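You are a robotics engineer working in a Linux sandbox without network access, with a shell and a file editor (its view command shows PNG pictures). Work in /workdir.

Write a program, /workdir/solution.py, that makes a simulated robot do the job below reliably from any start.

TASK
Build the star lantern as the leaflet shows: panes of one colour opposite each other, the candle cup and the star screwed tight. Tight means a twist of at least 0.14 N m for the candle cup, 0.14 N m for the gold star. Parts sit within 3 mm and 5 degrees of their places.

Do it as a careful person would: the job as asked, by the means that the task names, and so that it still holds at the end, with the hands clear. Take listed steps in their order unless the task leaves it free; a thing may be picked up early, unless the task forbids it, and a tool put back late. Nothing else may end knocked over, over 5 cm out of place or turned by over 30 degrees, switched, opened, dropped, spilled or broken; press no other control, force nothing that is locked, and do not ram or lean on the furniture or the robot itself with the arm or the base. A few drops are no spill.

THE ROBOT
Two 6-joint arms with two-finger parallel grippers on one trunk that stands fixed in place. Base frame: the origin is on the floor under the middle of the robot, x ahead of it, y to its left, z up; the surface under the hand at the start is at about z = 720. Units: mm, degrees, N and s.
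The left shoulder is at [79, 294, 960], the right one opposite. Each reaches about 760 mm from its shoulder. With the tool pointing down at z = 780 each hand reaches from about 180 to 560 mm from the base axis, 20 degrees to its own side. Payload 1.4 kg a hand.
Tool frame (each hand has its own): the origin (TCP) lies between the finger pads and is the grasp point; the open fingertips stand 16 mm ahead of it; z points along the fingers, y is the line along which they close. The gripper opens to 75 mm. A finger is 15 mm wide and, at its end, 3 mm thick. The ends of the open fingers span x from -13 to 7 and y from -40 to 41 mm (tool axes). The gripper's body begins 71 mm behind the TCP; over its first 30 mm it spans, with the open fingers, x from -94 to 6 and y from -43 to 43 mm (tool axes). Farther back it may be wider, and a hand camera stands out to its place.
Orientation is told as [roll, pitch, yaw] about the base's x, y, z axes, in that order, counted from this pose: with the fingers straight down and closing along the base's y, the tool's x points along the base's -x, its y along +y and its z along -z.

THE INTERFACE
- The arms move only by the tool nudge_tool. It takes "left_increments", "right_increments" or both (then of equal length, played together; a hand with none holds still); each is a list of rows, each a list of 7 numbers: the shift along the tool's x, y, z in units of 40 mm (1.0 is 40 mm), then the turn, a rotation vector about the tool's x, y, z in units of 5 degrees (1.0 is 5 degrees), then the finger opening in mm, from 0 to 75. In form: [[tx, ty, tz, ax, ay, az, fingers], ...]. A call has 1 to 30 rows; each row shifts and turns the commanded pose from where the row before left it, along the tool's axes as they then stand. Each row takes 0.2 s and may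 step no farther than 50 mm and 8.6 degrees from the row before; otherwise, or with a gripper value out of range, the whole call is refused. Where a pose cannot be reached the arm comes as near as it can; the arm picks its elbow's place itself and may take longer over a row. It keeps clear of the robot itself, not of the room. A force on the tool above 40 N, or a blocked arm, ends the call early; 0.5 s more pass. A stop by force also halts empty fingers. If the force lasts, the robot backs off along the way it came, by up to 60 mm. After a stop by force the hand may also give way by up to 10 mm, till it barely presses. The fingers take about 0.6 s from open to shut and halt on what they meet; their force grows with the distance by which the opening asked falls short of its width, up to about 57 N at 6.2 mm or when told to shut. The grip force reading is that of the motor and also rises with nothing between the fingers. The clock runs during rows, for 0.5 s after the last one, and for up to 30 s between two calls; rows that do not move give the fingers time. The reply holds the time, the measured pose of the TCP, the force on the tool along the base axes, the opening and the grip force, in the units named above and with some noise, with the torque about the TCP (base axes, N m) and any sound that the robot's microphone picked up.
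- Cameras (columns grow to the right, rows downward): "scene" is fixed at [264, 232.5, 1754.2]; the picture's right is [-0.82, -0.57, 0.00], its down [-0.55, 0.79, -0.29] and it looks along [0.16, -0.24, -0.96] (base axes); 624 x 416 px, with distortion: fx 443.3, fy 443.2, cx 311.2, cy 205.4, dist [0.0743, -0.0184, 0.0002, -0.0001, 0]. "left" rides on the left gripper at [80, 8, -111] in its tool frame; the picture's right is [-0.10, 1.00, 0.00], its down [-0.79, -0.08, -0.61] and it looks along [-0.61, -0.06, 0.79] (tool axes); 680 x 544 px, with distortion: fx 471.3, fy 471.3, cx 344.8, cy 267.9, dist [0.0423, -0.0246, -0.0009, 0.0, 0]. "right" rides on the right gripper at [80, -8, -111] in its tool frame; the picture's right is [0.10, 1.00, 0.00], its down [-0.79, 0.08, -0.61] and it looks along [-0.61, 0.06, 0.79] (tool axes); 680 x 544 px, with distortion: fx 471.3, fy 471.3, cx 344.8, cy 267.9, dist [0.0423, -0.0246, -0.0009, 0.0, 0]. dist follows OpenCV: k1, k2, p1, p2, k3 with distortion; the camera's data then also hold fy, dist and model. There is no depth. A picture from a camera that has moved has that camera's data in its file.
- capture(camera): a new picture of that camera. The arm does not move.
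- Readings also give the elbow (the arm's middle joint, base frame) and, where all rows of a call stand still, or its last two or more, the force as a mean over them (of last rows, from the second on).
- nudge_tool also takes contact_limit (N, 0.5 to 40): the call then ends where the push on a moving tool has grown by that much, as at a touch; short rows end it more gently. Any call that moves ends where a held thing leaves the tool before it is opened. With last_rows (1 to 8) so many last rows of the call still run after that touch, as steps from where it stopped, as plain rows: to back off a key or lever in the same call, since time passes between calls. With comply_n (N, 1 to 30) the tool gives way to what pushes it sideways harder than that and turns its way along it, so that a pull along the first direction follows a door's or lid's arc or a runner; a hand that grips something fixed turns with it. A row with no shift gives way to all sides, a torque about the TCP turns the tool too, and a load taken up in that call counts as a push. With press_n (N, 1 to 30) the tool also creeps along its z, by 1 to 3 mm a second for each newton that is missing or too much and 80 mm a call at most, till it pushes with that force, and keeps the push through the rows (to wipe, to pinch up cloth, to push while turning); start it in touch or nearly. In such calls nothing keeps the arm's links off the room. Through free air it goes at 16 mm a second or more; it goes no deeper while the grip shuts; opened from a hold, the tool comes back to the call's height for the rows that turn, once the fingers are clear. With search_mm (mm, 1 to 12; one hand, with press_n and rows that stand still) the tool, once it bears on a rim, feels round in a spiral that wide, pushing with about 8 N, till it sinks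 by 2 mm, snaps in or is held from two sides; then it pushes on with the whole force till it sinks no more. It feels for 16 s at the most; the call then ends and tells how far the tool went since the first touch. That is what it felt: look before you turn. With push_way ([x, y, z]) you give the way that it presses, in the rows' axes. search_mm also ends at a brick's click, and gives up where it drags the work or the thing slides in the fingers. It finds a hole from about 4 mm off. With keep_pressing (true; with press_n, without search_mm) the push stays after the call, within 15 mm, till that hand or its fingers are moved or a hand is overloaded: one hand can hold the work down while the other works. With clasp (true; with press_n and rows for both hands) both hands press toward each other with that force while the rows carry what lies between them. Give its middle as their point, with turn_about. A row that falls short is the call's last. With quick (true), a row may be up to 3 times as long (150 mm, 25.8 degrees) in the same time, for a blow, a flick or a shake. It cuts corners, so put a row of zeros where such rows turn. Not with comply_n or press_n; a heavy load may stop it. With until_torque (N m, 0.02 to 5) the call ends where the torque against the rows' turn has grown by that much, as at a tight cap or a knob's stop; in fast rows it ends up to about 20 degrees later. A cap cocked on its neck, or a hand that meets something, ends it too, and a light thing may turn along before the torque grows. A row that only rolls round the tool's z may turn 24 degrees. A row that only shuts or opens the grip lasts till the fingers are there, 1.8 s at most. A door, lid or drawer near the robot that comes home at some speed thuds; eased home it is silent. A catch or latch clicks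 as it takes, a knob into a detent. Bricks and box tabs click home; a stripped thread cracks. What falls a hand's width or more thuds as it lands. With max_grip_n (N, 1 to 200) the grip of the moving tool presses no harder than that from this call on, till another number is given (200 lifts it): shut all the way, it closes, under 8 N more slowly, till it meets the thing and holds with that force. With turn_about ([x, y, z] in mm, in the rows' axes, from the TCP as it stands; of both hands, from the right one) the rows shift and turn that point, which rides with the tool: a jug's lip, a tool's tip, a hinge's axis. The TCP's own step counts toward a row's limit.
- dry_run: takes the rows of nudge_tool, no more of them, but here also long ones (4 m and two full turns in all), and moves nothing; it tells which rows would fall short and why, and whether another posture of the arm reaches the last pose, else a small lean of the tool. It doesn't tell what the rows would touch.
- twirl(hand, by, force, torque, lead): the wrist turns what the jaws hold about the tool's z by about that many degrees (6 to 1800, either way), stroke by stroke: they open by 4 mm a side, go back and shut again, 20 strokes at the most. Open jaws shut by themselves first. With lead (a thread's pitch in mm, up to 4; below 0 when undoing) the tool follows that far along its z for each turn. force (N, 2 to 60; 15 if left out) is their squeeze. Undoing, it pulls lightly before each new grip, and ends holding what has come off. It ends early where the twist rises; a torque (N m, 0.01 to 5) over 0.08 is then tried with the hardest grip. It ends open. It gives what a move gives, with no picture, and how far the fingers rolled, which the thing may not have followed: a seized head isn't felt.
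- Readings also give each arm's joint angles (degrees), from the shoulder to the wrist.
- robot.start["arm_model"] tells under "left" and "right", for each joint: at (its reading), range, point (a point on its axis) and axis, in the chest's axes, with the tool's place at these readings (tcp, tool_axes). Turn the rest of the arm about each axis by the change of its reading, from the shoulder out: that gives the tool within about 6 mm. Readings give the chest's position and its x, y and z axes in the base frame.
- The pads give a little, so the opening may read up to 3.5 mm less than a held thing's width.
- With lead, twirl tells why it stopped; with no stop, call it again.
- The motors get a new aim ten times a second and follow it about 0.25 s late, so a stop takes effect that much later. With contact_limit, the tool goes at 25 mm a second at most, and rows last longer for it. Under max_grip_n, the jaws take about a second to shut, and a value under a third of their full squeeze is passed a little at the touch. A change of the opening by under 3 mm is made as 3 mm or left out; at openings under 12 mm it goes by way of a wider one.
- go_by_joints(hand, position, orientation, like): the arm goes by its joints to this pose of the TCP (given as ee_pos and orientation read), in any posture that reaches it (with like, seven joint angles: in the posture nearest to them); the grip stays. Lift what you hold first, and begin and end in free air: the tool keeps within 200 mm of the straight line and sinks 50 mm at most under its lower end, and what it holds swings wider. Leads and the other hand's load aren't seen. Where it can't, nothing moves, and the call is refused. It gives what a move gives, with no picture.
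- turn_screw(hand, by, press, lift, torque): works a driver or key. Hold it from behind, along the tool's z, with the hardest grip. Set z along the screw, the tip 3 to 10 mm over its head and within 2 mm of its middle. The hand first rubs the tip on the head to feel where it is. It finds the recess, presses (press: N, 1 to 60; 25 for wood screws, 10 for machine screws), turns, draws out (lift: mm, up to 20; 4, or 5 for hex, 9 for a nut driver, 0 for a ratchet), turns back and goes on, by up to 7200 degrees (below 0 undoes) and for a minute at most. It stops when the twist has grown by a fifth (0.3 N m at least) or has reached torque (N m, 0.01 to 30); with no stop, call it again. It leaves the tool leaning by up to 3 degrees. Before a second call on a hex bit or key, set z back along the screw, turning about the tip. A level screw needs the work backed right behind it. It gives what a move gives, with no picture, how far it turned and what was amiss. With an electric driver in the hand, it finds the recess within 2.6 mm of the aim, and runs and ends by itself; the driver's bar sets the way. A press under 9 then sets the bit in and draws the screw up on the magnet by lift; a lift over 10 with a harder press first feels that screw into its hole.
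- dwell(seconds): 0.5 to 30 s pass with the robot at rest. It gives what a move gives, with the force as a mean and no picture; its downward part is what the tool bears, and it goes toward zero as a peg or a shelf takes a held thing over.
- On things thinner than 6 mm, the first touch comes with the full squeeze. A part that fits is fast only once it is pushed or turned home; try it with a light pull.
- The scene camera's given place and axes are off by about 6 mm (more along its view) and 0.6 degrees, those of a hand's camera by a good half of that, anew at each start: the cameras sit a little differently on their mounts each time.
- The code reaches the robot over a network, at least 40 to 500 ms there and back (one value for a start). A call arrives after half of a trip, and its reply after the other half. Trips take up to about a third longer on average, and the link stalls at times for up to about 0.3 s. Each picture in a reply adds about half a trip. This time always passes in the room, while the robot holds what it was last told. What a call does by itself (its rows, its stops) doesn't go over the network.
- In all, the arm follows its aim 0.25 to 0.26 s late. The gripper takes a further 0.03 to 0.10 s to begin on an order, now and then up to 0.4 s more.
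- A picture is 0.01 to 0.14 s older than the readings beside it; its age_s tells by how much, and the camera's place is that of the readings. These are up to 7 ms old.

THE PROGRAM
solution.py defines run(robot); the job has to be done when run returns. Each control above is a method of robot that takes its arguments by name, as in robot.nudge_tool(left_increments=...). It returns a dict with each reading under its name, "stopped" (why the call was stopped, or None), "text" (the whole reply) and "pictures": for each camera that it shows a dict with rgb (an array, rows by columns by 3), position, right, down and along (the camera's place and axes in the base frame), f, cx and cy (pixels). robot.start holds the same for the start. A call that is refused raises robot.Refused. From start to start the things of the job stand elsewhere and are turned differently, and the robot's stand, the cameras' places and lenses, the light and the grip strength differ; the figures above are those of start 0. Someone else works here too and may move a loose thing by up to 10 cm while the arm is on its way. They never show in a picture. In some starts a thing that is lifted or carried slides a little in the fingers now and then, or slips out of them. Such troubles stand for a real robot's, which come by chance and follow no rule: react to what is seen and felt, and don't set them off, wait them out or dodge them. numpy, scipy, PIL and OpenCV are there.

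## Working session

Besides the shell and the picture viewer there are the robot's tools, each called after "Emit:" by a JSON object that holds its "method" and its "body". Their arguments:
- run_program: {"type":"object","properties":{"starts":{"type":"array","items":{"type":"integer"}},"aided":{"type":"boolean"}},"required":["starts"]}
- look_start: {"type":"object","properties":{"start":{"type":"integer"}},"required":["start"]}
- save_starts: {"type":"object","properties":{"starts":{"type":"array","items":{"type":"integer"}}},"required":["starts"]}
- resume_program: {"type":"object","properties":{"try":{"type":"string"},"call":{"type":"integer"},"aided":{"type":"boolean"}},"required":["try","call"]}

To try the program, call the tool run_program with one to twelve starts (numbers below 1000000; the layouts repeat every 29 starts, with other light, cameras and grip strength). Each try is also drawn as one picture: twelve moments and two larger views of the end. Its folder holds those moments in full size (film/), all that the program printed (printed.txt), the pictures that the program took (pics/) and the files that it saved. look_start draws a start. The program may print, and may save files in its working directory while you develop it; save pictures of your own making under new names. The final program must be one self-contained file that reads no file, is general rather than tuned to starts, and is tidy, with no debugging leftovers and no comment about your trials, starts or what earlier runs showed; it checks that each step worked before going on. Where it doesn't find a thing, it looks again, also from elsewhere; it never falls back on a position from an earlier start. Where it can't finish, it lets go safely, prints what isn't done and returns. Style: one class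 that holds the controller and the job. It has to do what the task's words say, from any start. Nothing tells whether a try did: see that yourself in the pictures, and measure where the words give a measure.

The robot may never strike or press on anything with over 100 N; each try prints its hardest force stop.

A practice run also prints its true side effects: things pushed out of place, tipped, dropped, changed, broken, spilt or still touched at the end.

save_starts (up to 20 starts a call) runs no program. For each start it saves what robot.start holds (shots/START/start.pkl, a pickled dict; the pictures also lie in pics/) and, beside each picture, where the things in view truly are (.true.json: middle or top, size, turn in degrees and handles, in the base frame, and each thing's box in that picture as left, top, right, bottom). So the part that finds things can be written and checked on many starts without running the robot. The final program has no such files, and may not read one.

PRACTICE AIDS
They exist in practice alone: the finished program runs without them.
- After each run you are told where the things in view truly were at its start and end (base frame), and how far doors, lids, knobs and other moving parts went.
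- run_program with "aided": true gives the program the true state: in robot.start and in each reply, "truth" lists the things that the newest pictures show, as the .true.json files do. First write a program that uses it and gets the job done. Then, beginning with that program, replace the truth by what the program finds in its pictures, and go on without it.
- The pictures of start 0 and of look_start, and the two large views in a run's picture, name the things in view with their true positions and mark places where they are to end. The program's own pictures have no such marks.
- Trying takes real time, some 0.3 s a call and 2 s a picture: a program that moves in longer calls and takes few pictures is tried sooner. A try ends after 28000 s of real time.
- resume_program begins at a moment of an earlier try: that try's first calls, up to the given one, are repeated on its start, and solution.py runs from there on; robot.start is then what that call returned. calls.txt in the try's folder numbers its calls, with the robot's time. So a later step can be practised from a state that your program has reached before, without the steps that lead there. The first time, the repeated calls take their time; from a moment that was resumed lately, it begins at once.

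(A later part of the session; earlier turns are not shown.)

```bash
cd /workdir; cat src/c_vision.py src/c_look.py
```

```text
    # ---------------------------------------------------------------- fitting models to pictures

    @staticmethod
    def view_of(picture, name):
        left, _, right = np.linalg.svd(np.array([picture['right'], picture['down'], picture['along']]).T)
        image = np.asarray(picture['rgb'], np.float32)
        return Record(name=name, image=image, size=np.array(image.shape[1::-1]), maps=None, screens=[],
                      focal=np.array([picture['f'], picture.get('fy', picture['f'])]),
                      centre=np.array([picture['cx'], picture['cy']]),
                      dist=np.array(picture.get('dist', [0.0] * 5), float),
                      pose=pose(picture['position'], left @ right))

    @staticmethod
    def project(view, points):
        local = (points - view.pose[:3, 3]) @ view.pose[:3, :3]
        depth = np.maximum(local[..., 2], 1.0)
        x, y = local[..., 0] / depth, local[..., 1] / depth
        k1, k2, p1, p2 = view.dist[:4]
        r2 = np.minimum(x * x + y * y, 2.0)
        gain = 1 + r2 * (k1 + r2 * k2)
        return np.stack([x * gain + 2 * p1 * x * y + p2 * (r2 + 2 * x * x),
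                         y * gain + 2 * p2 * x * y + p1 * (r2 + 2 * y * y)], -1) * view.focal + view.centre

    @staticmethod
    def at_height(view, pixels, height):
        """Where the rays through some pixels meet a level plane."""
        lens = np.c_[np.r_[np.diag(view.focal), [[0, 0]]], np.r_[view.centre, 1]]
        flat = cv2.undistortPoints(np.array(pixels, float).reshape(-1, 1, 2), lens, view.dist).reshape(-1, 2)
        rays = np.c_[flat, np.ones(len(flat))] @ view.pose[:3, :3].T
        return view.pose[:3, 3] + rays * (height - view.pose[2, 3]) / np.minimum(rays[:, 2:], -1e-3)

    def visible(self, view, points, bodies):
        """Which points lie in the picture with no body in front of them."""
        eye, along = view.pose[:3, 3], view.pose[:3, 2]
        pixels = self.project(view, points)
        shown = ((points - eye) @ along > 20) & (pixels > 4).all(1) & (pixels < view.size - 5).all(1)
        planes, boxes = solids_of([*view.screens, *bodies])
        corners, depths = self.project(view, boxes), (boxes - eye) @ along
        margin = np.where(depths.min(1) < 10, 1e6, 8 * view.focal[0] / depths.min(1).clip(10))[:, None]
        low, high = corners.min(1) - margin, corners.max(1) + margin
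        u, v = pixels[:, :1], pixels[:, 1:]
        point, solid = np.nonzero((u > low[:, 0]) & (u < high[:, 0]) & (v > low[:, 1]) & (v < high[:, 1])
                                  & shown[:, None] & (depths.max(1) > 0))
        room = (planes[..., 3] - 0.4 - planes[..., :3] @ eye)[solid]
        rate = np.einsum('nkd,nd->nk', planes[solid, :, :3], points[point] - eye) + 1e-9
        reach = room / rate
        hidden = np.where(rate < 0, reach, 0).max(1, initial=0) < np.where(rate > 0, reach, 1).min(1, initial=1)
        shown[point[hidden]] = False
        return shown

    @staticmethod
    def edge_marks(view, body, spacing):
        """Points along a body's edges, with the edges' directions, in the body's frame."""
        eye = placed(inverse(body.pose), view.pose[:3, 3])
        edges = [body.shape.edges]
        for radius, foot, top in body.shape.rods:
            sides = np.arctan2(eye[1], eye[0]) + np.array([-1, 1]) * np.arccos(radius / max(np.hypot(*eye[:2]), radius))
            edges.append([[(radius * np.cos(a), radius * np.sin(a), z) for z in (foot, top)] for a in sides])
        edges = np.concatenate(edges)
        along, sight = edges[:, 1] - edges[:, 0], edges.mean(1) - eye
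        across = along - unit(sight) * (along * unit(sight)).sum(1, keepdims=True)
        length = np.linalg.norm(across, axis=1) / np.linalg.norm(sight, axis=1) * view.focal[0]
        counts = np.clip(np.round(length / spacing), 1, 60).astype(int)
        index = np.repeat(np.arange(len(edges)), counts)
        share = (np.arange(len(index)) - np.repeat(np.cumsum(counts) - counts, counts) + 0.7) / (counts[index] + 0.4)
        return edges[index, 0] + share[:, None] * along[index], unit(along)[index]

    def outlines(self, view, bodies, others, spacing=5.0):
        """For each body, those of its edge marks that the view can see."""
        marks = [self.edge_marks(view, body, spacing) for body in bodies]
        points = np.concatenate([placed(body.pose, mark[0]) for body, mark in zip(bodies, marks)])
        shown = np.split(self.visible(view, points, [*bodies, *others]), np.cumsum([len(mark[0]) for mark in marks]))
        return [(mark[0][seen], mark[1][seen]) for mark, seen in zip(marks, shown)]

    def traced(self, view, body, marks):
        """World points, pixels and picture normals of a body's outline at its present pose."""
        points = placed(body.pose, marks[0])
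        pixels = self.project(view, points)
        tangents = unit(self.project(view, placed(body.pose, marks[0] + marks[1])) - pixels)
        return points, pixels, tangents[:, ::-1] * [-1, 1]

    @staticmethod
    def nearest_edges(view, pixels, normals, width):
        """How far along each normal the likeliest picture edge lies, and how distinct it is."""
        steps = np.arange(-int(5 * width) - 5, int(5 * width) + 6) / 2
        tangents = normals[:, ::-1] * [-1, 1]
        profile = 0
        for side in (-1.5, 0, 1.5):
            grid = (pixels + side * tangents)[:, None] + steps[:, None] * normals[:, None]
            profile = profile + cv2.remap(view.image, grid.astype(np.float32), None, cv2.INTER_LINEAR,
                                          borderMode=cv2.BORDER_REPLICATE) / 3
        slope = np.linalg.norm(profile[:, 4:] - profile[:, :-4], axis=2)
        before, here, after = slope[:, :-2], slope[:, 1:-1], slope[:, 2:]
        contrast = here / (np.linalg.norm(profile[:, 3:-3], axis=2) + 60) * ((here > before) & (here >= after))
        best = (np.minimum(contrast, 0.2) * np.exp(-0.5 * (steps[3:-3] / width) ** 2)).argmax(1)
        pick = np.arange(len(best)), best
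        fraction = (before - after)[pick] / np.minimum((before - 2 * here + after)[pick], -1e-6)
        return steps[3:-3][best] + 0.25 * np.clip(fraction, -1, 1), np.clip((contrast[pick] - 0.015) / 0.06, 0, 1)

    def solve(self, matches, free, width, rounds=2):
        """Moves the free cameras and bodies so that matched points land on their picture edges."""
        slots = {id(item): slice(6 * n, 6 * n + 6) for n, item in enumerate(free)}
        for _ in range(rounds):
            normal, pull = np.zeros((6 * len(free),) * 2), np.zeros(6 * len(free))
            for item in free:
                slot, firmness = slots[id(item)], np.linalg.inv(item.spread)
                normal[slot, slot], pull[slot] = firmness, firmness @ difference(item.guess, item.pose)
            for view, body, own, goals, normals, weights in matches:
                points = placed(body.pose, own)
                misses = ((goals - self.project(view, points)) * normals).sum(1)
                local = (points - view.pose[:3, 3]) @ view.pose[:3, :3]
                slope = np.c_[normals, -(normals * local[:, :2]).sum(1) / local[:, 2]] * view.focal[0] / local[:, 2:]
                slope = slope @ view.pose[:3, :3].T
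                jacobian = np.zeros((len(own), len(pull)))
                for item, sign in ((view, -1), (body, 1)):
                    if id(item) in slots:
                        lever = np.radians(np.cross(points - item.pose[:3, 3], slope))
                        jacobian[:, slots[id(item)]] = sign * np.c_[slope, lever]
                weights = weights / (1 + (2 * misses / width) ** 2) / max(width, 1)
                normal += jacobian.T @ (jacobian * weights[:, None])
                pull += jacobian.T @ (misses * weights)
            doubt = np.linalg.inv(normal)
            for item in free:
                slot = slots[id(item)]
                item.pose, item.doubt = moved(item.pose, (doubt @ pull)[slot]), doubt[slot, slot]

    def fit(self, views, bodies, free, others=(), widths=(3, 2, 1.4, 1, 0.8)):
        """Refines poses by their edges. Each view and body is told how many marks it has and what share fits."""
        pairs = [(view, body) for view in views for body in bodies]
        for number, width in enumerate(widths):
            if number in (0, 2):
                marks = [mark for view in views for mark in self.outlines(view, bodies, others)]
            matches = []
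            for (view, body), mark in zip(pairs, marks):
                if len(mark[0]):
                    _, pixels, normals = self.traced(view, body, mark)
                    offsets, weights = self.nearest_edges(view, pixels, normals, width)
                    matches.append((view, body, mark[0], pixels + offsets[:, None] * normals, normals, weights))
            self.solve(matches, free, width)
        for item in [*views, *bodies]:
            item.marks = item.hits = 0
        for view, body, own, goals, normals, weights in matches:
            misses = ((goals - self.project(view, placed(body.pose, own))) * normals).sum(1)
            for item in (view, body):
                item.marks += len(own)
                item.hits += (weights * np.exp(-(misses / 0.9) ** 2)).sum()
        for item in [*views, *bodies]:
            item.score = item.hits / (item.marks + 5)

    @staticmethod
    def edge_maps(view):
        """For eight directions, how near each pixel is to an edge of that direction."""
        if view.maps is None:
            view.scale = 1 if view.name == 'scene' else 2
            image = cv2.GaussianBlur(view.image, (0, 0), 0.5 * view.scale + 0.1)
            light = np.linalg.norm(image, axis=2) + 60
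            across, down = cv2.Sobel(image, -1, 1, 0) / 8, cv2.Sobel(image, -1, 0, 1) / 8
            xx, yy, xy = [(a * b).sum(2) / light ** 2 for a, b in ((across, across), (down, down), (across, down))]
            size = np.sqrt(xx + yy)
            ridge = size > 0.7 * cv2.dilate(size, np.ones((3, 3), np.uint8))
            strength = np.clip((size - 0.006) / 0.025, 0, 1) * ridge
            angle = np.arctan2(2 * xy, xx - yy) * 4 / np.pi
            maps = []
            for direction in range(8):
                layer = strength * np.clip(2.4 - 2 * np.abs((angle - direction + 4) % 8 - 4), 0, 1)
                layer = cv2.dilate(layer, np.ones((2 * view.scale - 1,) * 2, np.uint8))[::view.scale, ::view.scale]
                layer = cv2.GaussianBlur(layer, (0, 0), 0.7)
                maps.append(layer - 0.5 * cv2.blur(layer, (13, 13)))
            view.maps = np.array(maps, np.float32)
        return view.maps

    def search(self, view, bodies, item, starts, radius, others=(), keep=1, fixed=True):
        """Slides the outline over the picture from each starting pose of a camera or body. Gives the best poses."""
        maps = self.edge_maps(view)
        span = int(np.ceil(radius / view.scale))
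        windows = sliding_window_view(np.pad(maps, ((0, 0), (span, span), (span, span))), (2 * span + 1,) * 2, (1, 2))
        penalty = 1 - 0.2 * (np.hypot(*np.mgrid[-span:span + 1, -span:span + 1]) / span) ** 2
        origin, guess, found, marks = item.pose, item.guess, [], None
        for start in starts:
            item.pose = start
            if marks is None or item is not view:
                marks = self.outlines(view, bodies, others, 3.0 * view.scale)
                stride = 1 + sum(len(mark[0]) for mark in marks) // 400
                marks = [(points[::stride], along[::stride]) for points, along in marks]
            traces = [self.traced(view, body, mark) for body, mark in zip(bodies, marks)]
            pixels, normals = (np.concatenate([trace[n] for trace in traces]) for n in (1, 2))
            if len(pixels) < 8:
                continue
            cells = np.clip(np.round(pixels / view.scale).astype(int), 0, np.array(maps.shape[:0:-1]) - 1)
            directions = np.round(np.arctan2(normals[:, 1], normals[:, 0]) * 8 / np.pi).astype(int) % 8
            total = sum(windows[d, y, x] for d, (x, y) in zip(directions, cells)) * penalty / (len(cells) + 10)
            for _ in range(keep):
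                _, best, _, cell = cv2.minMaxLoc(total)
                found.append((best, start, marks, traces, (np.array(cell) - span) * view.scale))
                cv2.circle(total, cell, 2, -1.0, -1)
        poses = []
        for _, start, marks, traces, shift in sorted(found, key=lambda entry: -entry[0])[:keep]:
            item.pose = start
            item.guess = guess if fixed else start
            self.solve([(view, body, mark[0], trace[1] + shift, np.tile(axis, (len(mark[0]), 1)), np.ones(len(mark[0])))
                        for body, mark, trace in zip(bodies, marks, traces) for axis in np.eye(2)], [item], 8 + radius / 4)
            poses.append(item.pose)
        item.pose = origin
        return poses

    def match(self, view, bodies, item, starts, radius, others=(), keep=3):
        """Searches for a camera's or body's pose in one picture, refines the candidates and keeps the best."""
        best = (0.0, 0, item.pose, item.spread)
        for candidate in self.search(view, bodies, item, starts, radius, others, keep):
            item.pose = candidate
            self.fit([view], bodies, [item], others, (7, 4.5, 3, 2, 1.3, 0.8))
            if item.score > best[0]:
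                best = item.score, item.marks, item.pose, item.doubt
        item.score, item.marks, item.pose, item.doubt = best
        return item.score

    # ---------------------------------------------------------------- looking

    def known(self, but=()):
        skipped = [id(body) for body in but]
        return [body for body in self.things if body.pose is not None and id(body) not in skipped]

    def resting_things(self, but=()):
        return self.known([arm.held for arm in self.arms] + list(but))

    def snap(self, name):
        return self.view_of(self.robot.capture(camera=name)['pictures'][name], name)

    def look_over(self):
        """A picture of the scene camera, whose pose is known once the board has been found."""
        view = self.snap('scene')
        view.screens = [body for arm in self.arms for body in self.arm_bodies(arm, 5)]
        view.pose = view.guess = self.scene_pose if self.board else view.pose
        view.spread, view.sure = spread(0.3, 0.02), True
        return view

    def find_mount(self, arm, view):
        """Finds how the camera sits on its hand from the outline of the open fingers."""
        given = inverse(self.forward(arm, arm.joints)) @ view.pose
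        lines = [(FINGER_OUTLINE + (0, arm.width / 2, 0)) * (1, sign, 1) for sign in (-1, 1)]
        fingers = Record(shape=shape([edge for line in lines for edge in zip(line, line[1:])]), pose=np.eye(4))
        own = Record(**{**vars(view), 'pose': given, 'guess': given, 'spread': spread(2.5, 0.2),
                        'screens': [Record(shape=PALM, pose=pose(-99 * Z))]})
        score = self.match(own, [fingers], own, [given @ pose(depth * Z) for depth in range(-6, 7, 2)], 26, keep=4)
        if score > arm.mount_score:
            arm.mount, arm.mount_score = own.pose if score > 0.6 else given, score
        arm.lens = {name: vars(view)[name] for name in ('size', 'focal', 'centre', 'dist')}

    def screen(self, arm, view):
        """Tells a hand camera's view what its own fingers and the other arm hide."""
        tool = view.pose @ inverse(arm.mount)
        view.screens = [Record(shape=PALM, pose=tool, blur=2), *self.arm_bodies(self.other(arm), 4)] + [
            Record(shape=form, pose=tool @ pose(sign * arm.width / 2 * Y), blur=1.5) for sign, form in FINGERS.items()]

    def tool_doubt(self, arm, point):
        errors = self.error_map(arm, point)
        return errors @ arm.doubt @ errors.T + spread(0.4, 0.08)

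    def draws(self, item, count):
        """A body's or camera's guessed pose, and others scattered as widely as the guess is doubtful."""
        changes = self.random.multivariate_normal(np.zeros(6), item.spread, count)
        return [item.guess] + [moved(item.guess, change) for change in changes]

    def look(self, arm, unsure=()):
        """A picture of a hand's camera, placed by the edges of the things at rest in it."""
        view = self.snap(arm.name)
        if arm.mount_score < 0.8 and arm.width > 60 and not arm.held:
            self.find_mount(arm, view)
        view.pose = view.guess = self.tool(arm) @ arm.mount
        view.spread = self.tool_doubt(arm, view.pose[:3, 3])
        self.screen(arm, view)
        wide = np.sqrt(view.spread.diagonal()[3:].max())
        marks = [body for body in self.resting_things(unsure) if body.firm]
        self.match(view, marks, view, self.draws(view, 4 + int(12 * wide)), 16 + 14 * wide, self.known(marks),
                   keep=2 + int(2 * wide))
        change = difference(view.pose, view.guess)
        view.sure = view.score > 0.52 and view.marks > 120 and change @ np.linalg.solve(view.spread, change) < 60
        if view.sure:
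            self.learn(arm, view)
            view.guess, view.spread = view.pose, 9 * view.doubt + spread(0.3, 0.05)
        else:
            view.pose = view.guess
        self.screen(arm, view)
        return view

    def stations(self, arm, point, distances):
        """Free postures from which the arm's camera sees a point above its fingers."""
        spots = [placed(arm.mount, distance * unit(Z - 0.2 * Y)) for distance in distances]
        tools = np.array([held_at(point, yaw, tilt) @ pose(-spot) for spot in spots
                          for yaw in range(-120, 121, 15) for tilt in (-25, -10, 5, 20, 32, 44, 56)])
        postures = self.reach(arm, tools)
        postures = postures[self.leeway(postures) > 3]
        return postures[self.clearance(arm, postures, self.obstacles(arm)) > 17] if len(postures) else postures

    def insight(self, arm, posture, subjects):
        """How doubtful, measured by their slack, some bodies would remain after a picture from a posture."""
        view = Record(pose=self.tool(arm, posture) @ arm.mount, spread=spread(2, 0.5), **arm.lens)
        view.guess = view.pose
        self.screen(arm, view)
        bodies = subjects + self.known(subjects)
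        matches = [(view, body, mark[0], *self.traced(view, body, mark)[1:], np.full(len(mark[0]), 0.5))
                   for body, mark in zip(bodies, self.outlines(view, bodies, [], 14)) if len(mark[0])]
        for body in subjects:
            body.guess = body.pose
        self.solve(matches, [view, *subjects], 1, rounds=1)
        return sum(np.log(self.vagueness(body) + 0.3) for body in subjects)

    def tolerance(self, body):
        """Turns a body's error in base axes into shares of its slack."""
        return np.diag(1 / np.array(HANDLING[body.kind].slack)) @ self.in_axes(body.pose) if body.kind in HANDLING else np.eye(6)

    def vagueness(self, body):
        return np.trace(self.tolerance(body) @ body.doubt @ self.tolerance(body).T)

    def watch(self, arm, point, subjects, distances=(170, 215, 270, 330), avoid=()):
        """Takes an arm to where its camera will learn most about some bodies. Tells whether there was such a place."""
        postures = self.stations(arm, point, distances)
        for used in avoid:
            eyes = (self.tool(arm, postures) @ arm.mount)[:, :3, 3]
            postures = postures[unit(eyes - point) @ unit(used.pose[:3, 3] - point) < 0.93]
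        postures = self.random.permutation(postures)[:70]
        costs = [self.insight(arm, posture, subjects) + np.abs(posture - arm.joints).max() / 400 for posture in postures]
        for index in np.argsort(costs)[:4]:
            path = self.route(arm, postures[index])
            if path is not None:
                self.travel(arm, postures[index], path)
                return True
        return False

    def tint(self, view, colour):
        """How well each pixel has a part's colour, judged against the grey of the board."""
        spots = placed(self.board.pose, np.mgrid[-200:120:20, -400:401:20, 0:1].reshape(3, -1).T)
        pixels = self.project(view, spots[self.visible(view, spots, self.known())]).round().astype(int)
        if len(pixels) > 15:
            self.greys[view.name] = np.median(view.image[pixels[:, 1], pixels[:, 0]], 0)
        grey = self.greys.get(view.name, np.full(3, 170, np.float32))
        red, green, blue = np.moveaxis(np.log(view.image / grey + 0.03), -1, 0)
        warm, yellow, lit = red - green, green - blue, ramp(np.maximum(red, green), -1.8, -1.2)
        return lit * {
            'brass': lambda: ramp(yellow, 0.42, 0.65) * ramp(warm, 0.8, 0.6) * ramp(warm, -0.05, 0.05),
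            'wood': lambda: ramp(warm, 0.27, 0.35) * ramp(warm, 0.7, 0.6) * ramp(yellow, 0.15, 0.25) * ramp(yellow, 0.7, 0.55),
            'red': lambda: ramp(warm - yellow, 0.2, 0.4),
            'green': lambda: ramp(warm, -0.12, -0.25),
            'wax': lambda: ramp(blue, 0.05, 0.2) * ramp(yellow, 0.2, 0.1),
            'post': lambda: ramp(yellow, 0.06, 0.12) * ramp(yellow, 0.3, 0.22) * ramp(warm, 0.22, 0.15) * ramp(red, -0.3, 0),
            'tin': lambda: ramp(warm, 0.02, 0.05) * ramp(warm, 0.3, 0.2) * ramp(yellow, 0.25, 0.15),
        }[colour]()

    def silhouette(self, view, bodies):
        mask = np.zeros(view.image.shape[:2], np.uint8)
        for body in bodies:
            for solid in body.shape.solids:
                corners = placed(body.pose, solid)
                if ((corners - view.pose[:3, 3]) @ view.pose[:3, 2]).max() > 10:
                    cv2.fillConvexPoly(mask, cv2.convexHull(self.project(view, corners).round().astype(np.int32)), 1)
        return mask

    def stands_out(self, view, body, tint, open_ground):
        """How much more of its colour there is within a body's silhouette than around it."""
        inside = self.silhouette(view, [body])
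        width = 14 * view.focal[0] / np.linalg.norm(view.pose[:3, 3] - body.pose[:3, 3])
        around = cv2.dilate(inside, np.ones((2 * int(min(width, 30)) + 1,) * 2, np.uint8)) > inside
        inside, around = (inside > 0) & open_ground, around & open_ground
        return (tint[inside].sum() - 0.7 * tint[around].sum()) / (inside.sum() + 10)

    def ground(self, point):
        """The height of the board or the table under a point."""
        x, y, _ = placed(inverse(self.board.pose), point)
        return self.board.pose[2, 3] - 9 * (not (-215 < x < 125 and abs(y) < 420))

    def ways_to_rest(self, part, point):
        """The poses in which a part may stand or lie with its middle over a point."""
        stances = {'cup': [(0, 15, [0])], 'candle': [(0, 36, [0])], 'frame': [(0, 9, range(0, 90, 6))],
                   'roof': [(0, 30, range(0, 90, 6))],
                   'star': [(0, 22, range(0, 180, 30)), (102, 10, range(0, 360, 12))]}.get(part.kind, [])
        return [pose((*point[:2], self.ground(point) + height)) @ spun(yaw) @ spun(tip, X) @ pose(-part.shape.middle * Z)
                for tip, height, yaws in stances for yaw in yaws]

    def rest_spread(self, part):
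        if part.kind == 'star':
            return spread((30, 30, 4), (9, 9, 30))
        return spread((30, 30, 0.7), (0.4, 0.4, 30))

    def settle_on(self, view, part, starts, radius, tint, open_ground):
        """Fits a part at rest from several starting poses. Gives its merit by edges and colour, and its pose."""
        part.spread, others, best = self.rest_spread(part), self.known([part]), (0, None)
        for tipped in {round(start[2, 2], 2) for start in starts}:
            alike = [start for start in starts if round(start[2, 2], 2) == tipped]
            for candidate in self.search(view, [part], part, alike, radius, others, 2 + len(alike) // 12, fixed=False):
                part.pose = part.guess = candidate
                self.fit([view], [part], [part], others)
                colour = 0.8 if part.kind == 'roof' else self.stands_out(view, part, tint, open_ground)
                merit = part.score * (0.5 + 0.6 * np.clip(colour, -0.3, 0.8))
                best = max(best, (merit, part.pose), key=lambda entry: entry[0])
        return best

    def find(self, view, part):
        """Looks for a loose part all over a picture: near patches of its colour, by its edges."""
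        part.pose = None
        tint = self.tint(view, part.shape.colour)
        alike = [body for body in self.known([self.board]) if body.shape.colour == part.shape.colour or body.kind == 'roof']
        open_ground = cv2.dilate(self.silhouette(view, alike), np.ones((3, 3), np.uint8)) == 0
        cells = np.mgrid[0:view.size[1]:3, 0:view.size[0]:3][::-1].reshape(2, -1).T
        spots = self.at_height(view, cells, self.board.pose[2, 3] + part.shape.middle)
        x, y, _ = placed(inverse(self.board.pose), spots).T
        usable = (x > -268) & (x < 125) & (np.abs(y) < 430)
        cells, spots = cells[usable], spots[usable]
        shown = self.visible(view, spots, [self.board])
        cells, spots = cells[shown], spots[shown]
        if len(spots) < 50:
            return False
        scales = view.focal[0] / np.linalg.norm(spots - view.pose[:3, 3], axis=1)
        size, best = np.ptp(part.shape.cloud[:, 0]), (0, None)
        blur = min(size * np.median(scales) / 4, 15)
        strength = cv2.GaussianBlur(tint * open_ground, (0, 0), blur)
        strength = (strength - 0.7 * cv2.blur(strength, (int(10 * blur),) * 2))[cells[:, 1], cells[:, 0]]
        for _ in range(5):
            peak = strength.argmax()
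            if strength[peak] < 0.03 or best[0] > 0.66:
                break
            starts, radius = self.ways_to_rest(part, spots[peak]), (0.3 * size + 18) * scales[peak]
            best = max(best, self.settle_on(view, part, starts, radius, tint, open_ground), key=lambda entry: entry[0])
            strength = strength * (np.linalg.norm(spots - spots[peak], axis=1) > 0.4 * size + 12)
        part.merit, part.pose = best if best[0] > 0.36 else (0, None)
        return part.pose is not None

    def find_board(self, view):
        """Finds the board in the scene camera's picture, and corrects that camera by it."""
        board = Record(kind='board', shape=SHAPES['board'], spread=spread((200, 200, 1), (0.01, 0.01, 2)))
        base = shape(np.r_[SHAPES['board'].edges, SHAPES['base'].edges], [pillar(65, 0, 17.7)])
        both = Record(shape=base, pose=pose((600, 0, 729)), guess=pose((600, 0, 729)), spread=board.spread)
        starts = [pose((x, y, 729)) @ spun(yaw) for x in (480, 600, 720) for y in (-180, -60, 60, 180) for yaw in (-3, 0, 3)]
        self.match(view, [both], both, starts, 40)
        view.spread = spread(5, 0.4)
        self.fit([view], [both], [both, view])
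        if both.score > 0.4:
            board.pose, self.scene_pose = both.pose, view.pose
            return board
```

```bash
cd /workdir; cat src/d_survey.py src/e_grip.py src/f_fit.py t/common.py dev/build.sh dev/devrun.py dev/off.py
```

```text
    # ---------------------------------------------------------------- finding the parts

    def survey(self):
        """Finds the board and the parts, and lets each arm find out where it truly is."""
        for arm in self.arms:
            self.find_mount(arm, self.view_of(self.robot.start['pictures'][arm.name], arm.name))
            self.anchor(arm)
        board = self.find_board(self.look_over())
        if board is None:
            for arm in self.arms:
                self.follow(arm, [arm.joints, arm.home])
            board = self.find_board(self.look_over())
        if board is None:
            raise Setback('the board is not to be seen')
        self.board, self.base = self.add('board', board.pose), self.add('base', board.pose)
        self.posts = [self.add('post', board.pose @ pose(socket)) for socket in POST_RACK]
        self.panes = [self.add('pane', board.pose @ pose(slot)) for slot in PANE_RACK]
        for arm in self.arms:
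            self.travel(arm, arm.home)
        view = self.look_over()
        self.frame, self.roof, self.candle, self.cup, self.star = loose = [
            self.add(kind) for kind in ('frame', 'roof', 'candle', 'cup', 'star')]
        for part in loose:
            self.find(view, part)
        for arm in self.arms:
            self.calibrate(arm)

    def calibrate(self, arm):
        """Looks at the board from several sides, until the arm's errors are known."""
        views = []
        for spot in [(0, 0, 0), (-90, 170 * arm.side, 0), (-40, 60 * arm.side, 0), (-60, 0, 0), (0, 0, 0)]:
            if len(views) < 3 and self.watch(arm, placed(self.board.pose, spot), [self.base], (340, 400), views):
                view = self.look(arm, [self.star])
                views += [view] * int(view.sure)
        self.travel(arm, arm.home)

    def check_hold(self, arm):
        pass

    # ---------------------------------------------------------------- choosing grips

    def ease(self, arm, part, places, rises, bodies):
        """How well each grip suits each of a part's poses: to come and go with open fingers, and to raise the part."""
        way = HANDLING[part.kind]
        tools = places[:, None] @ way.grips
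        stages = [tools @ pose(-back * Z) for back in (0, 20, STAND_OFF)] + [lifted(tools, rise) for rise in rises]
        postures = self.reach(arm, np.array(stages))
        leeway, room = self.leeway(postures).min(0), np.full(tools.shape[:2], 8.0)
        for number, stage in enumerate(postures):
            fine = (leeway > 2) & (room > 0.5)
            if fine.any():
                opening = way.width + (SPARE if number < 3 else 0)
                room[fine] = np.minimum(room[fine], self.clearance(arm, stage[fine], bodies, opening))
        return np.where((leeway > 2) & (room > 0.5), np.sqrt(room.clip(0) / 8) + np.sqrt(leeway.clip(0, 20) / 20), -np.inf)

    def ways_to_take(self, arm, part):
        way = HANDLING[part.kind]
        return self.ease(arm, part, part.pose @ way.turns, [way.lift], self.obstacles(arm, [part], partner=False))

    def ways_to_fit(self, arm, part, seat):
        way = HANDLING[part.kind]
        return self.ease(arm, part, seat @ way.turns, [way.entry / 2, way.entry + 22], self.obstacles(arm, [part], partner=False))

    # ---------------------------------------------------------------- taking hold

    def measure(self, views, subjects, loose=()):
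        """Finds some bodies near their guessed poses where they show best, then fits them to all views at once."""
        for body in subjects:
            view = max(views, key=lambda view: len(self.outlines(view, [body], self.known([body]))[0][0]))
            distance = np.linalg.norm(view.pose[:3, 3] - placed(body.pose, body.shape.middle * Z))
            shift, turn = np.sqrt([body.spread.diagonal()[:3].max(), body.spread.diagonal()[3:5].max()])
            radius = 4 + 2.5 * min(shift + turn, 14) * view.focal[0] / distance
            self.match(view, [body], body, self.draws(body, 10), radius, self.known([body]))
        free = [*subjects, *loose]
        marks = free + [body for body in self.resting_things(free) if body.firm]
        self.fit(views, marks, [*views, *free], self.known(marks))

    def confirm(self, view, part):
        """Fits a part at rest anew. Tells whether it is there."""
        before = part.guess = part.pose
        part.spread = spread((1.5, 1.5, 0.5), (1.5, 1.5, 2)) if part.kind in ('post', 'pane') else (
            spread(3, 4) if part.kind == 'star' else spread((3, 3, 0.4), (0.3, 0.3, 3)))
        self.measure([view], [part])
        part.firm = part.score > 0.5 and part.marks > 25
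        part.pose = part.pose if part.firm else before
        return part.firm

    def aim(self, arm, tool, point, slack, tries=10):
        """Brings the tool to a nearby pose, with a point that rides on it within some slack."""
        goal = self.reach(arm, tool)
        if np.isnan(goal).any():
            raise Setback('out of reach')
        if (np.abs(goal - arm.joints) > 1.2).any():
            self.slide(arm, tool)
        return self.trim(arm, goal, point, slack, tries)

    def take(self, arm, part, grip):
        """Grips a part, after a look at it from close by, and lifts it."""
        way = HANDLING[part.kind]
        self.fingers(arm, 75)
        self.travel(arm, self.reach(arm, part.pose @ grip @ pose(-STAND_OFF * Z)))
        view = self.look(arm, [part])
        if not self.confirm(view, part):
            part.pose = None
            raise Setback(f'the {part.kind} is not where it was')
        tool = self.tool(arm) @ arm.mount @ inverse(view.pose) @ part.pose @ grip
        self.fingers(arm, way.width + SPARE)
        self.slide(arm, tool)
        self.aim(arm, tool, tool[:3, 3], np.diag([0.4, 0.8, 0.4, 0.6, 0.5, 0.6]) @ self.in_axes(tool))
        off = difference(np.eye(4), inverse(self.tool(arm)) @ tool)
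        self.fingers(arm, 0, 60)
        arm.held, arm.grasp = part, inverse(grip @ moved(np.eye(4), off * (1, 0, 1, 0, 1, 0)))
        arm.grasp_doubt = spread((1.5, 0.5, 1.5), (0.7, 2, 0.7))
        self.slide(arm, lifted(self.tool(arm), way.lift))

    @staticmethod
    def in_axes(frame):
        return np.kron(np.eye(2), frame[:3, :3].T)

    def see_grasp(self, arm):
        """Finds how the held part sits between the fingers, in the hand's own picture."""
        view, part = self.snap(arm.name), arm.held
        view.pose = self.tool(arm) @ arm.mount
        self.screen(arm, view)
        part.guess, part.spread = part.pose, self.held_spread(arm, 0)
        self.match(view, [part], part, self.draws(part, 12), 20, keep=4)
        if part.score > 0.45 and part.marks > 20:
            arm.grasp = inverse(self.tool(arm)) @ part.pose
        self.carry_along(arm)
        return view

    def held_spread(self, arm, share=1.0):
        """How doubtful the held part's pose is: by its seat in the fingers, and by the arm's errors."""
        tool, foot = self.tool(arm), arm.held.pose[:3, 3]
        lever = np.eye(6)
        lever[:3, 3:] = np.radians(np.cross(np.eye(3), foot - tool[:3, 3])).T
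        lever = lever @ self.in_axes(tool).T
        return lever @ arm.grasp_doubt @ lever.T + share * self.tool_doubt(arm, foot)

    def let_go(self, arm):
        """Opens the fingers and draws them away from the part."""
        part, arm.held = arm.held, None
        self.play(arm, [self.resting(arm, arm.joints)] * 2)
        self.fingers(arm, HANDLING[part.kind].width + SPARE)
        self.play(arm, [arm.aimed] * 2)
        self.slide(arm, self.tool(arm) @ pose(-STAND_OFF * Z))
        self.fingers(arm, 75)

    # ---------------------------------------------------------------- fitting a part

    def observe(self, arm, targets, before=None):
        """Measures the held part, and what it is to be fitted to, with both hands' cameras.

        With before, an earlier measurement (pose on the tool as read, doubt) is taken in. Gives the other hand's view.
        """
        part, views = arm.held, [self.look(self.other(arm)), self.look(arm)]
        part.guess, part.spread = part.pose, self.held_spread(arm)
        if before:
            part.guess, part.spread = self.forward(arm, arm.joints) @ before[0], 3 * before[1] + spread(0.25, 0.1)
        for body in targets:
            body.guess, body.spread = body.pose, self.play_of(body)
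        self.measure([view for view in views if view.sure] or views[:1], [part], targets)
        if part.score < 0.45 or part.marks < 25:
            raise Setback(f'the {part.kind} is not seen in the hand')
        arm.grasp = inverse(self.tool(arm)) @ part.pose
        return views[0]

    @staticmethod
    def play_of(body):
        """How far a part of the lantern may have shifted since it was last seen."""
        return spread((0.6, 0.6, 0.03), (0.3, 0.3, 0.5) if body.kind == 'post' else (0.03, 0.03, 0.5))

    def line_up(self, arm, seat, enough, gap=5.0):
        """Holds the part a little above its entry, so that the shoulder alone will swing it in.

        Tells whether it was there already.
        """
        part = arm.held
        entry = lifted(seat, HANDLING[part.kind].entry)
        goal = self.reach(arm, entry @ inverse(arm.grasp))
        swing = self.jacobian(arm, goal, entry[:3, 3])[:, 1]
        above = self.tool(arm, goal + gap / swing[2] * np.eye(6)[1])
        along_swing = np.eye(6)
        along_swing[:2, 2] = -swing[:2] / swing[2]
        weights = self.tolerance(part) @ along_swing
        if np.linalg.norm(weights @ difference(above @ arm.grasp, part.pose)) < enough:
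            return True
        self.aim(arm, above, (above @ arm.grasp)[:3, 3], weights)
        return False

    def bring(self, arm, seat_of, targets):
        """Carries the held part over its seat and lines it up, as seen from two sides."""
        part, watcher, entry = arm.held, self.other(arm), HANDLING[arm.held.kind].entry
        tool = seat_of() @ inverse(arm.grasp)
        self.travel(arm, self.reach(arm, lifted(tool, entry + 22)))
        soon = self.reach(arm, np.array([tool, tool @ pose(-STAND_OFF * Z)]))
        arm.soon, before, views = soon[self.leeway(soon) > 0], None, []
        part.spread = self.held_spread(arm)
        for last in (False, True):
            self.watch(watcher, part.pose[:3, 3] + 10 * Z, [part], avoid=views)
            for _ in range(6):
                view = self.observe(arm, targets, before)
                last = last or self.vagueness(part) < 0.5
                if self.line_up(arm, seat_of(), 1.4 if last else 3):
                    break
            before, views, part.spread = (inverse(self.forward(arm, arm.joints)) @ part.pose, part.doubt), [view], 3 * part.doubt
            if last:
                return before

    def swing_down(self, arm, depth):
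        """Lowers the held part with the shoulder alone."""
        swing = self.jacobian(arm, arm.joints, arm.held.pose[:3, 3])[:, 1]
        start, shoulder = self.resting(arm, arm.joints), np.eye(6)[1]
        turns = np.linspace(0.8 * arm.drag[1, 1], arm.drag[1, 1] - depth / swing[2], 6)
        self.play(arm, [start + turn * shoulder for turn in turns])

    def press(self, arm, force, point, steps=4):
        """Leans the joints' aims so that a point on the tool bears on what it touches with a force."""
        lean = self.lean(arm, arm.joints, force, point)
        goal = self.resting(arm, arm.joints) + lean + np.clip(lean, -arm.drag.mean(0), arm.drag.mean(0))
        return self.play(arm, np.linspace(arm.aimed, goal, steps + 1)[1:])
def choose(L,parts,seat,pick=None):
    out=[]
    for arm in L.arms:
        f=L.ways_to_fit(arm,parts[0],seat)
        if pick: f=pick(arm,f)
        for p in parts:
            t=L.ways_to_take(arm,p);tot=t.max(0)+f.max(0)+HANDLING[p.kind].merits;n=tot.argmax();out.append((tot[n],arm,p,n,t[:,n].argmax(),f[:,n].argmax()))
    s,arm,p,n,a,b=max(out,key=lambda e:e[0]);w=HANDLING[p.kind];p.pose=p.pose@w.turns[a];L.log('plan',s,arm.name,p.kind,n,a,b)
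    return arm,p,w.grips[n],w.turns[b]
def runs_of(arm,f):
    ok=np.isfinite(f);n=np.zeros(f.shape);alive=ok.copy()
    for k in range(1,8): alive&=np.roll(ok,k,0);n+=alive
    return f+0.4*n
#!/bin/bash
# usage: build.sh script.py  (dev build)   |  build.sh final
cd /workdir/src
F="a_head.py a_const.py a_parts.py b0_init.py b_kin.py b_arm.py b_plan.py c_vision.py c_look.py $(ls d_*.py e_*.py f_*.py 2>/dev/null)"
if [ "$1" = final ]; then cat $F z_run.py > ../solution.py; else cat $F ../dev/devrun.py ../$1 > ../solution.py; fi
cat $F ../dev/devrun.py > ../dev/lib.py
python -m py_compile ../solution.py && wc -l ../solution.py


exec(open('/workdir/dev/dv.py').read())
KIND={'short candle':'candle','grooved post':'post','red pane':'pane','green pane':'pane','top frame':'frame','tin roof':'roof','candle cup':'cup','gold star':'star','lantern base':'base'}
class Counted:
    def __init__(s,robot,n=0): s.r=robot;s.n=n;s.start=robot.start;s.Refused=robot.Refused;s.truth={};s.log=None
    def __getattr__(s,k):
        f=getattr(s.r,k)
        def g(**kw):
            s.n+=1;r=f(**kw)
            if isinstance(r,dict):
                if r.get('stopped') and s.log: s.log('STOP',k,r['stopped'])
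                if 'truth' in r: s.last_truth=r['truth']
                t=r.get('text','')
                if s.log and r.get('sound'): s.log('SOUND',r.get('sound'))
            return r
        return g
class Dev(LanternBuilder):
    loud=1
    def log(s,*a):
        if s.loud:
          with open('log.txt','a') as f: print(f'[{s.robot.n} {s.reply.get("time",0):.0f}s]',*[np.round(x,2) if isinstance(x,(float,np.floating,np.ndarray)) else x for x in a],file=f)
    def say(s,*a):
        s.log(*a);print(*[np.round(x,2) if isinstance(x,(float,np.floating,np.ndarray)) else x for x in a])
    def keep(s,view,bodies=None):
        os.makedirs('v',exist_ok=True)
        bodies=s.known() if bodies is None else bodies
        pts=[s.project(view,placed(b.pose,m[0])) for b,m in zip(bodies,s.outlines(view,bodies,[],3))]
        pickle.dump((view.shot,view.name,np.concatenate(pts).astype(np.float32),s.project(view,np.array(getattr(s,'focus',None) if getattr(s,'focus',None) is not None else s.base.pose[:3,3]))),open(f'v/{view.n:04d}.pkl','wb'))
    def snap(s,name):
        s.check(f'{s.robot.n:04d}',True);v=super().snap(name);v.n=s.robot.n;v.shot=s.robot.shots=vars(s.robot).get('shots',-1)+1;return v
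    def look(s,arm,unsure=()):
        t=time.process_time();p=s.tool(arm)@arm.mount;v=super().look(arm,unsure)
        s.log('look',arm.name,'sure' if v.sure else 'UNSURE',v.score,v.marks,'chg',difference(v.pose,p),'cpu %.1f'%(time.process_time()-t));s.keep(v);return v
    def measure(s,views,subjects,loose=()):
        g=[b.pose for b in subjects];super().measure(views,subjects,loose);s.focus=subjects[0].pose[:3,3]+(subjects[0].pose[:3,2]*subjects[0].shape.middle)
        for b,p in zip(subjects,g): s.log('  measure',b.kind,b.score,b.marks,'chg',difference(b.pose,p),'sd',np.sqrt(b.doubt.diagonal()),'true',s.true(b))
        for v in views: s.keep(v)
        if subjects[0].kind in HANDLING: s.log('    vague',s.vagueness(subjects[0]))
    def see_grasp(s,arm):
        p=arm.grasp;v=super().see_grasp(arm);b=arm.held;s.focus=s.tool(arm)[:3,3];s.log('  grasp',b.score,b.marks,'chg',difference(arm.grasp,p),'w',arm.width);s.keep(v,[b]);return v
    def trim(s,arm,goal,point,weights,tries=10):
        n=s.robot.n;j=s.jacobian(arm,goal,point);m=j@(goal-arm.joints);r=super().trim(arm,goal,point,weights,tries)
        s.log('  trim',r,s.robot.n-n,m,'->',j@(goal-arm.joints));return r
    def off(s,arm,seat,tag=''):
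        s.log('  off',tag,difference(arm.held.pose,seat),'F',np.array(s.reply[arm.name+'_wrist_force']),'aim-q',arm.aimed-s.resting(arm,arm.joints),'w',arm.width)
    def true(s,part):
        """truth of the nearest thing of that kind in the newest picture: centre relative to the base, tilt, yaw"""
        th=getattr(s.robot,'last_truth',None) if 'last_truth' in vars(s.robot) else None
        if not th or part.pose is None: return None
        if isinstance(th,dict): th=th.get('things',th)
        c=[t for t in th if KIND.get(t['name'])==part.kind]
        if not c or getattr(s,'B',None) is None: return None
        mine=pose(s.B)@inverse(s.board.pose)@part.pose
        t=min(c,key=lambda t:np.linalg.norm(np.array(t['centre'])-mine[:3,3]-part.shape.middle*mine[:3,2]))
        return str(np.round(np.array(t['centre'])-placed(mine,(0,0,t['size'][2]/2)),1))+f" t{t.get('tilt')} y{t.get('yaw')}"
    def check(s,name,quiet=False):
        if getattr(s,'offline',0): return
        os.makedirs('ck',exist_ok=True)
        st={k:v for k,v in vars(s).items() if k!='robot'};st['reply']={k:v for k,v in s.reply.items() if k!='pictures'};st['n']=s.robot.n;st['shots']=vars(s.robot).get('shots',-1)+1
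        class P(pickle.Pickler):
            def persistent_id(p,o):
                for k,v in SHAPES.items():
                    if o is v: return k
        with open(f'ck/{name}.pkl','wb') as f: P(f).dump(st)
        if not quiet: s.log('CHECKPOINT',name,s.robot.n)
def restore(robot,path):
    class U(pickle.Unpickler):
        def persistent_load(p,k): return SHAPES[k]
    st=U(open(path,'rb')).load();L=Dev.__new__(Dev);L.robot=Counted(robot,st.pop('n'));vars(L).update(st);L.robot.log=L.log;return L
def begin(robot):
    L=Dev(Counted(robot));L.robot.log=L.log
    p=[t['centre'] for t in robot.start.get('truth',[]) if t['name']=='grooved post']
    if p: p=min(p,key=lambda c:c[1]);L.B=np.array([p[0]+130,p[1]-200,729])
    return L
def pics_of(run):
    import glob
    return [f for f in sorted(glob.glob(run+'/pics/*.png'),key=lambda f:int(os.path.basename(f).split('_')[0])) if not os.path.basename(f).startswith('000_')]
def replay(run,n):
    """the state just before the capture that is call n, with a robot that hands out the run's pictures from there on"""
    import json
    files=pics_of(run)
    def capture(camera):
        f=files[L.shots];L.shots+=1;d=json.load(open(f[:-3]+'json'));assert camera in f,(camera,f)
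        return {'pictures':{camera:{**d,'rgb':cv2.imread(f)[...,::-1]}}}
    L=restore(Record(start=None,Refused=KeyError,capture=capture),f'{run}/ck/{n-1:04d}.pkl');L.offline=1
    L.log=lambda *a:print(*[np.round(x,2) if isinstance(x,(float,np.floating,np.ndarray)) else x for x in a]);L.keep=lambda *a,**k:0
    return L
exec(open('/workdir/dev/lib.py').read())
import json
def truth(n):
    seen={}
    for c in('scene','left','right'):
        for t in json.load(open(f'/workdir/shots/{n}/pics/000_{c}.true.json'))['things']: seen[(t['name'],tuple(t['centre']))]=t
    return list(seen.values())
def fake(n,full=True):
    st=pickle.load(open(f'/workdir/shots/{n}/start.pkl','rb'))
    L=LanternBuilder(Record(start=st,capture=lambda camera:st))
    if not full: return L
    th=truth(n);p=min((t['centre'] for t in th if t['name']=='grooved post'),key=lambda c:c[1]);B=np.array([p[0]+130,p[1]-200,729])
    L.board,L.base=L.add('board',pose(B)),L.add('base',pose(B))
    L.posts=[L.add('post',pose(B+s)) for s in POST_RACK];L.panes=[L.add('pane',pose(B+s)) for s in PANE_RACK]
    for t in th:
        k=KIND.get(t['name'])
        if k in('cup','candle','frame','roof','star'):
            R=rotation([0,0,t['yaw']])@rotation([t['tilt'] if k=='star' else 0,0,0])
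            setattr(L,k,L.add(k,pose(np.array(t['centre'])-R[:,2]*t['size'][2]/2,R)))
    for a in L.arms: a.joints=a.home.copy()
    return L
```

```bash
cd /workdir; for f in t/s2.py t/s3.py t/s4.py t/s6.py; do echo "## $f"; cat $f; done; cat dev/ed.py; tail -30 runs/012*/log.txt | cut -c1-220
```

```text
## t/s2.py
def choose(L,parts,seat):
    out=[]
    for arm in L.arms:
        f=L.ways_to_fit(arm,parts[0],seat)
        for p in parts:
            t=L.ways_to_take(arm,p);tot=t.max(0)+f.max(0)+HANDLING[p.kind].merits;n=tot.argmax();out.append((tot[n],arm,p,n,t[:,n].argmax(),f[:,n].argmax()))
    s,arm,p,n,a,b=max(out,key=lambda e:e[0]);w=HANDLING[p.kind];p.pose=p.pose@w.turns[a];L.log('plan',s,arm.name,p.kind,n,a,b)
    return arm,p,w.grips[n],seat@w.turns[b]
def run(robot):
    L=begin(robot);L.survey();L.check('survey')
    arm,p,grip,seat=choose(L,L.posts,L.base.pose@spun(-90)@pose((50,-50,4)))
    L.take(arm,p,grip);L.see_grasp(arm);L.check('held')
    L.travel(arm,L.reach(arm,lifted(seat,34)@inverse(arm.grasp)))
    L.watch(L.other(arm),seat[:3,3]+45*Z,[p]);L.check('hover')
    for i in range(4):
        L.observe(arm);m=L.line_up(arm,seat);L.log('miss',m)
        if m<1.3: break
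    L.check('lined');L.off(arm,seat)
    L.swing_down(arm,p.pose[2,3]-seat[2,3]-10);L.off(arm,seat,'swung');L.observe(arm);L.off(arm,seat)
    L.slide(arm,seat@inverse(arm.grasp));L.off(arm,seat,'slid');L.observe(arm);L.off(arm,seat)
    for f in (4,8,14):
        L.press(arm,-f*Z,p.pose[:3,3]);L.off(arm,seat,f'press{f}');L.observe(arm);L.off(arm,seat);L.log(L.reply['text'][-200:])
    L.check('pressed')
    L.let_go(arm);L.confirm(L.look(L.other(arm),[p]),p);L.log(difference(p.pose,seat))
## t/s3.py
def run(robot):
    L=restore(robot,'/workdir/runs/012_start0/ck/survey.pkl');arm=L.arms[0]
    tool=held_at((450,110,900),-35,25);L.travel(arm,L.reach(arm,tool));L.look(arm);L.look(arm);rows=[]
    def shot(tag):
        v=L.snap(arm.name);v.pose=v.guess=L.tool(arm)@arm.mount;v.spread=spread(3,1);L.screen(arm,v);m=[b for b in L.things if b.firm]
        L.fit([v],m,[v],L.known(m),(8,6,4,3,2,1.4,1,.8,.8));rows.append((tag,arm.joints.copy(),arm.aimed.copy(),v.pose,L.tool(arm)@arm.mount,v.score,L.jacobian(arm,arm.joints,v.pose[:3,3])))
    for j in range(6):
        e=np.eye(6)[j];q=arm.joints.copy();shot((j,'0'))
        for d in (0.7,-0.7):
            L.play(arm,[L.resting(arm,arm.joints)+d*FRICTION*e]*2);shot((j,'band%+.1f'%d))
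        for d in (1,1,1,-1,-1,-1,-1,1):
            g=arm.joints+d*0.35*e;a=L.resting(arm,g)+d*e*arm.drag.mean(0)
            L.play(arm,[a,a,L.resting(arm,g)]);shot((j,'%+d'%d))
    pickle.dump(rows,open('rows.pkl','wb'))
## t/s4.py
def run(robot):
    L=restore(robot,'/workdir/runs/012_start0/ck/pressed.pkl');arm=L.arms[0];p=arm.held;seat=L.base.pose@spun(-90)@pose((50,-50,4))
    L.log(list(robot.start.keys()))
    def see(tag):
        v=L.look(L.arms[1],[L.base]);p.guess=p.pose;p.spread=spread(4,3);L.base.guess=L.base.pose;L.base.spread=spread(2,1)
        LanternBuilder.measure(L,[v],[p],[L.base]);L.log(tag,'post',difference(p.pose,seat),'base',difference(L.base.pose,L.board.pose),L.true(p),'F',np.array(L.reply['left_wrist_force']),[l for l in L.reply['text'].split('\n') if 'sound' in l or 'hear' in l])
    for f in [(0,0,0),(4,0,0),(-4,0,0),(0,4,0),(0,-4,0),(0,0,0),(0,0,2),(0,0,4),(0,0,7)]:
        L.press(arm,np.array(f,float),L.tool(arm)[:3,3]);see(f)
        if p.pose[2,3]-seat[2,3]>5: break
## t/s6.py
def run(robot):
    L=restore(robot,'/workdir/runs/016_start0/ck/turned.pkl');arm=L.arms[0];p=arm.held;grip=held_at((0,0,23),0,35)
    quiet=L.log;seat=lambda:L.base.pose@pose(18*Z)
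    L.play(arm,[L.resting(arm,arm.joints)]*2);L.fingers(arm,48);L.play(arm,[arm.aimed]*2);arm.held=None
    h=p.pose[2,3]-seat()[2,3]
    for k,F in enumerate([10]*12+[10,15,20,30,45,60]):
        arc=lambda a,b:L.reach(arm,np.array([seat()@pose(h*Z)@spun(y)@grip for y in np.linspace(a,b,20)]))
        L.follow(arm,np.r_[[arm.joints],arc(-70,15)],1,False)
        L.fingers(arm,0,F);w=arm.width;gf=L.reply['left_grip_force']
        L.follow(arm,arc(15,-70),0.8,False,(-2*Z,seat()[:3,3]))
        r=L.reply;lag=difference(L.tool(arm),seat()@pose(h*Z)@spun(-70)@grip)
        L.play(arm,[L.resting(arm,arm.joints)]*2);L.fingers(arm,48);L.play(arm,[arm.aimed]*2)
        L.loud=0;v=L.look(arm,[p]);p.guess=p.pose;p.spread=spread(1,0.3);L.base.guess=L.base.pose;L.base.spread=L.play_of(L.base);L.measure([v],[p],[L.base]);L.loud=1
        h=p.pose[2,3]-seat()[2,3]
        L.log(k,F,'w',w,gf,'T',r['left_wrist_torque'],'lag',lag,'h',h,L.true(p),[l for l in r['text'].split('\n') if 'sound' in l.lower() or 'hear' in l.lower()])
        if k==11: L.check('tight')
def sub(f,a,b,n=1):
    p='/workdir/src/'+f if '/' not in f else '/workdir/'+f
    s=open(p).read();assert a in s,(f,a);open(p,'w').write(s.replace(a,b) if n==0 else s.replace(a,b,n))
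def between(f,a,b,new):
    p='/workdir/src/'+f if '/' not in f else '/workdir/'+f
    s=open(p).read();i=s.index(a);j=s.index(b,i+1) if b else len(s);open(p,'w').write(s[:i]+new+s[j:])
[83 183s]   measure post 0.88 92 chg [ 0.33  0.98 -0.41  0.06 -0.02  0.02] sd [0.58 0.63 0.62 0.45 0.41 0.49] true [-0.4  0.9 -1.5] t0 y-180.0
[83 183s]   off  [-1.26 -1.78  1.48 -0.61  0.48 -0.16] F [ 1.6 -1.5  1. ] aim-q [-0.09 -0.21  0.63 -0.47  0.87 -0.09] w 19.2
[84 186s]   off press4 [-2.53 -0.98 -0.6  -0.39  0.71 -0.1 ] F [ 1.1 -1.   8.3] aim-q [0.03 3.05 1.8  2.65 1.79 0.37] w 19.2
[85 186s] look right sure 0.66 698 chg [ 0.    0.07 -0.    0.02 -0.03  0.01] cpu 0.5
[85 186s]   measure post 0.88 90 chg [ 1.7  -0.36  1.53 -0.27 -0.23  0.06] sd [0.59 0.66 0.63 0.46 0.42 0.49] true [-0.8  0.4 -0.9] t0 y-180.0
[85 186s]   off  [-0.84 -1.33  0.93 -0.67  0.49 -0.05] F [ 1.1 -1.   8.3] aim-q [0.03 3.05 1.8  2.65 1.79 0.37] w 19.2
[85 186s] elbow: [124.1, -274.0, 1219.1]
left joints allow a turn about the tool's z of: [60.0, -170.0]
chest position: [-0.2, -0.0, 960.2]
chest axes: [[1.0, 0.0, 0.0001], [0.0, 1.0, 0.0], [-0.0001, 0.0, 1.0]]
[86 189s]   off press8 [-1.56  0.5  -0.69 -0.37  0.7   0.08] F [-3.4  2.2  9.9] aim-q [-0.05  4.66  3.03  4.1   2.71  0.9 ] w 19.2
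[87 189s] look right sure 0.66 697 chg [-0.02  0.07  0.18  0.   -0.   -0.  ] cpu 0.7
[87 189s]   measure post 0.87 90 chg [ 0.66 -1.89  1.57 -0.51 -0.03 -0.09] sd [0.57 0.62 0.6  0.46 0.42 0.49] true [-1.   0.2 -0.9] t0 y-180.0
[87 189s]   off  [-0.9  -1.39  0.88 -0.87  0.67 -0.01] F [-3.4  2.2  9.9] aim-q [-0.05  4.66  3.03  4.1   2.71  0.9 ] w 19.2
[87 189s] elbow: [124.1, -274.0, 1219.1]
left joints allow a turn about the tool's z of: [60.0, -170.0]
chest position: [-0.2, -0.0, 960.2]
chest axes: [[1.0, 0.0, 0.0002], [0.0, 1.0, 0.0], [-0.0002, 0.0, 1.0]]
[88 192s]   off press14 [-2.82  0.61 -1.03 -0.59  1.18  0.22] F [ 1.5 -0.6 18. ] aim-q [-0.07  7.01  4.52  6.37  4.39  1.42] w 19.2
[89 192s] look right sure 0.66 694 chg [-0.05  0.08  0.1  -0.01 -0.    0.02] cpu 0.7
[89 192s]   measure post 0.81 105 chg [ 1.81 -2.06  1.87 -0.4  -0.28 -0.06] sd [0.54 0.6  0.57 0.42 0.41 0.48] true [-1.2  0.1 -0.8] t0 y-180.0
[89 192s]   off  [-1.02 -1.45  0.84 -0.99  0.9   0.16] F [ 1.5 -0.6 18. ] aim-q [-0.07  7.01  4.52  6.37  4.39  1.42] w 19.2
[89 192s] elbow: [124.1, -274.0, 1219.1]
left joints allow a turn about the tool's z of: [60.0, -170.0]
chest position: [-0.3, -0.0, 960.2]
chest axes: [[1.0, 0.0, 0.0003], [0.0, 1.0, 0.0], [-0.0003, 0.0, 1.0]]
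[89 192s] CHECKPOINT pressed 89
[95 202s] look right sure 0.65 699 chg [ 0.09  0.09  0.06 -0.01  0.    0.01] cpu 0.5
[95 202s]   measure post 0.88 159 chg [ 0.8   0.77 -0.36  1.32 -1.14 -0.08] sd [0.4  0.43 0.36 0.37 0.32 0.48] true [ 0.6  1.1 -0.5] t0 y-180.0
[95 202s] [-0.21 -0.68  0.48  0.33 -0.24  0.08]
```

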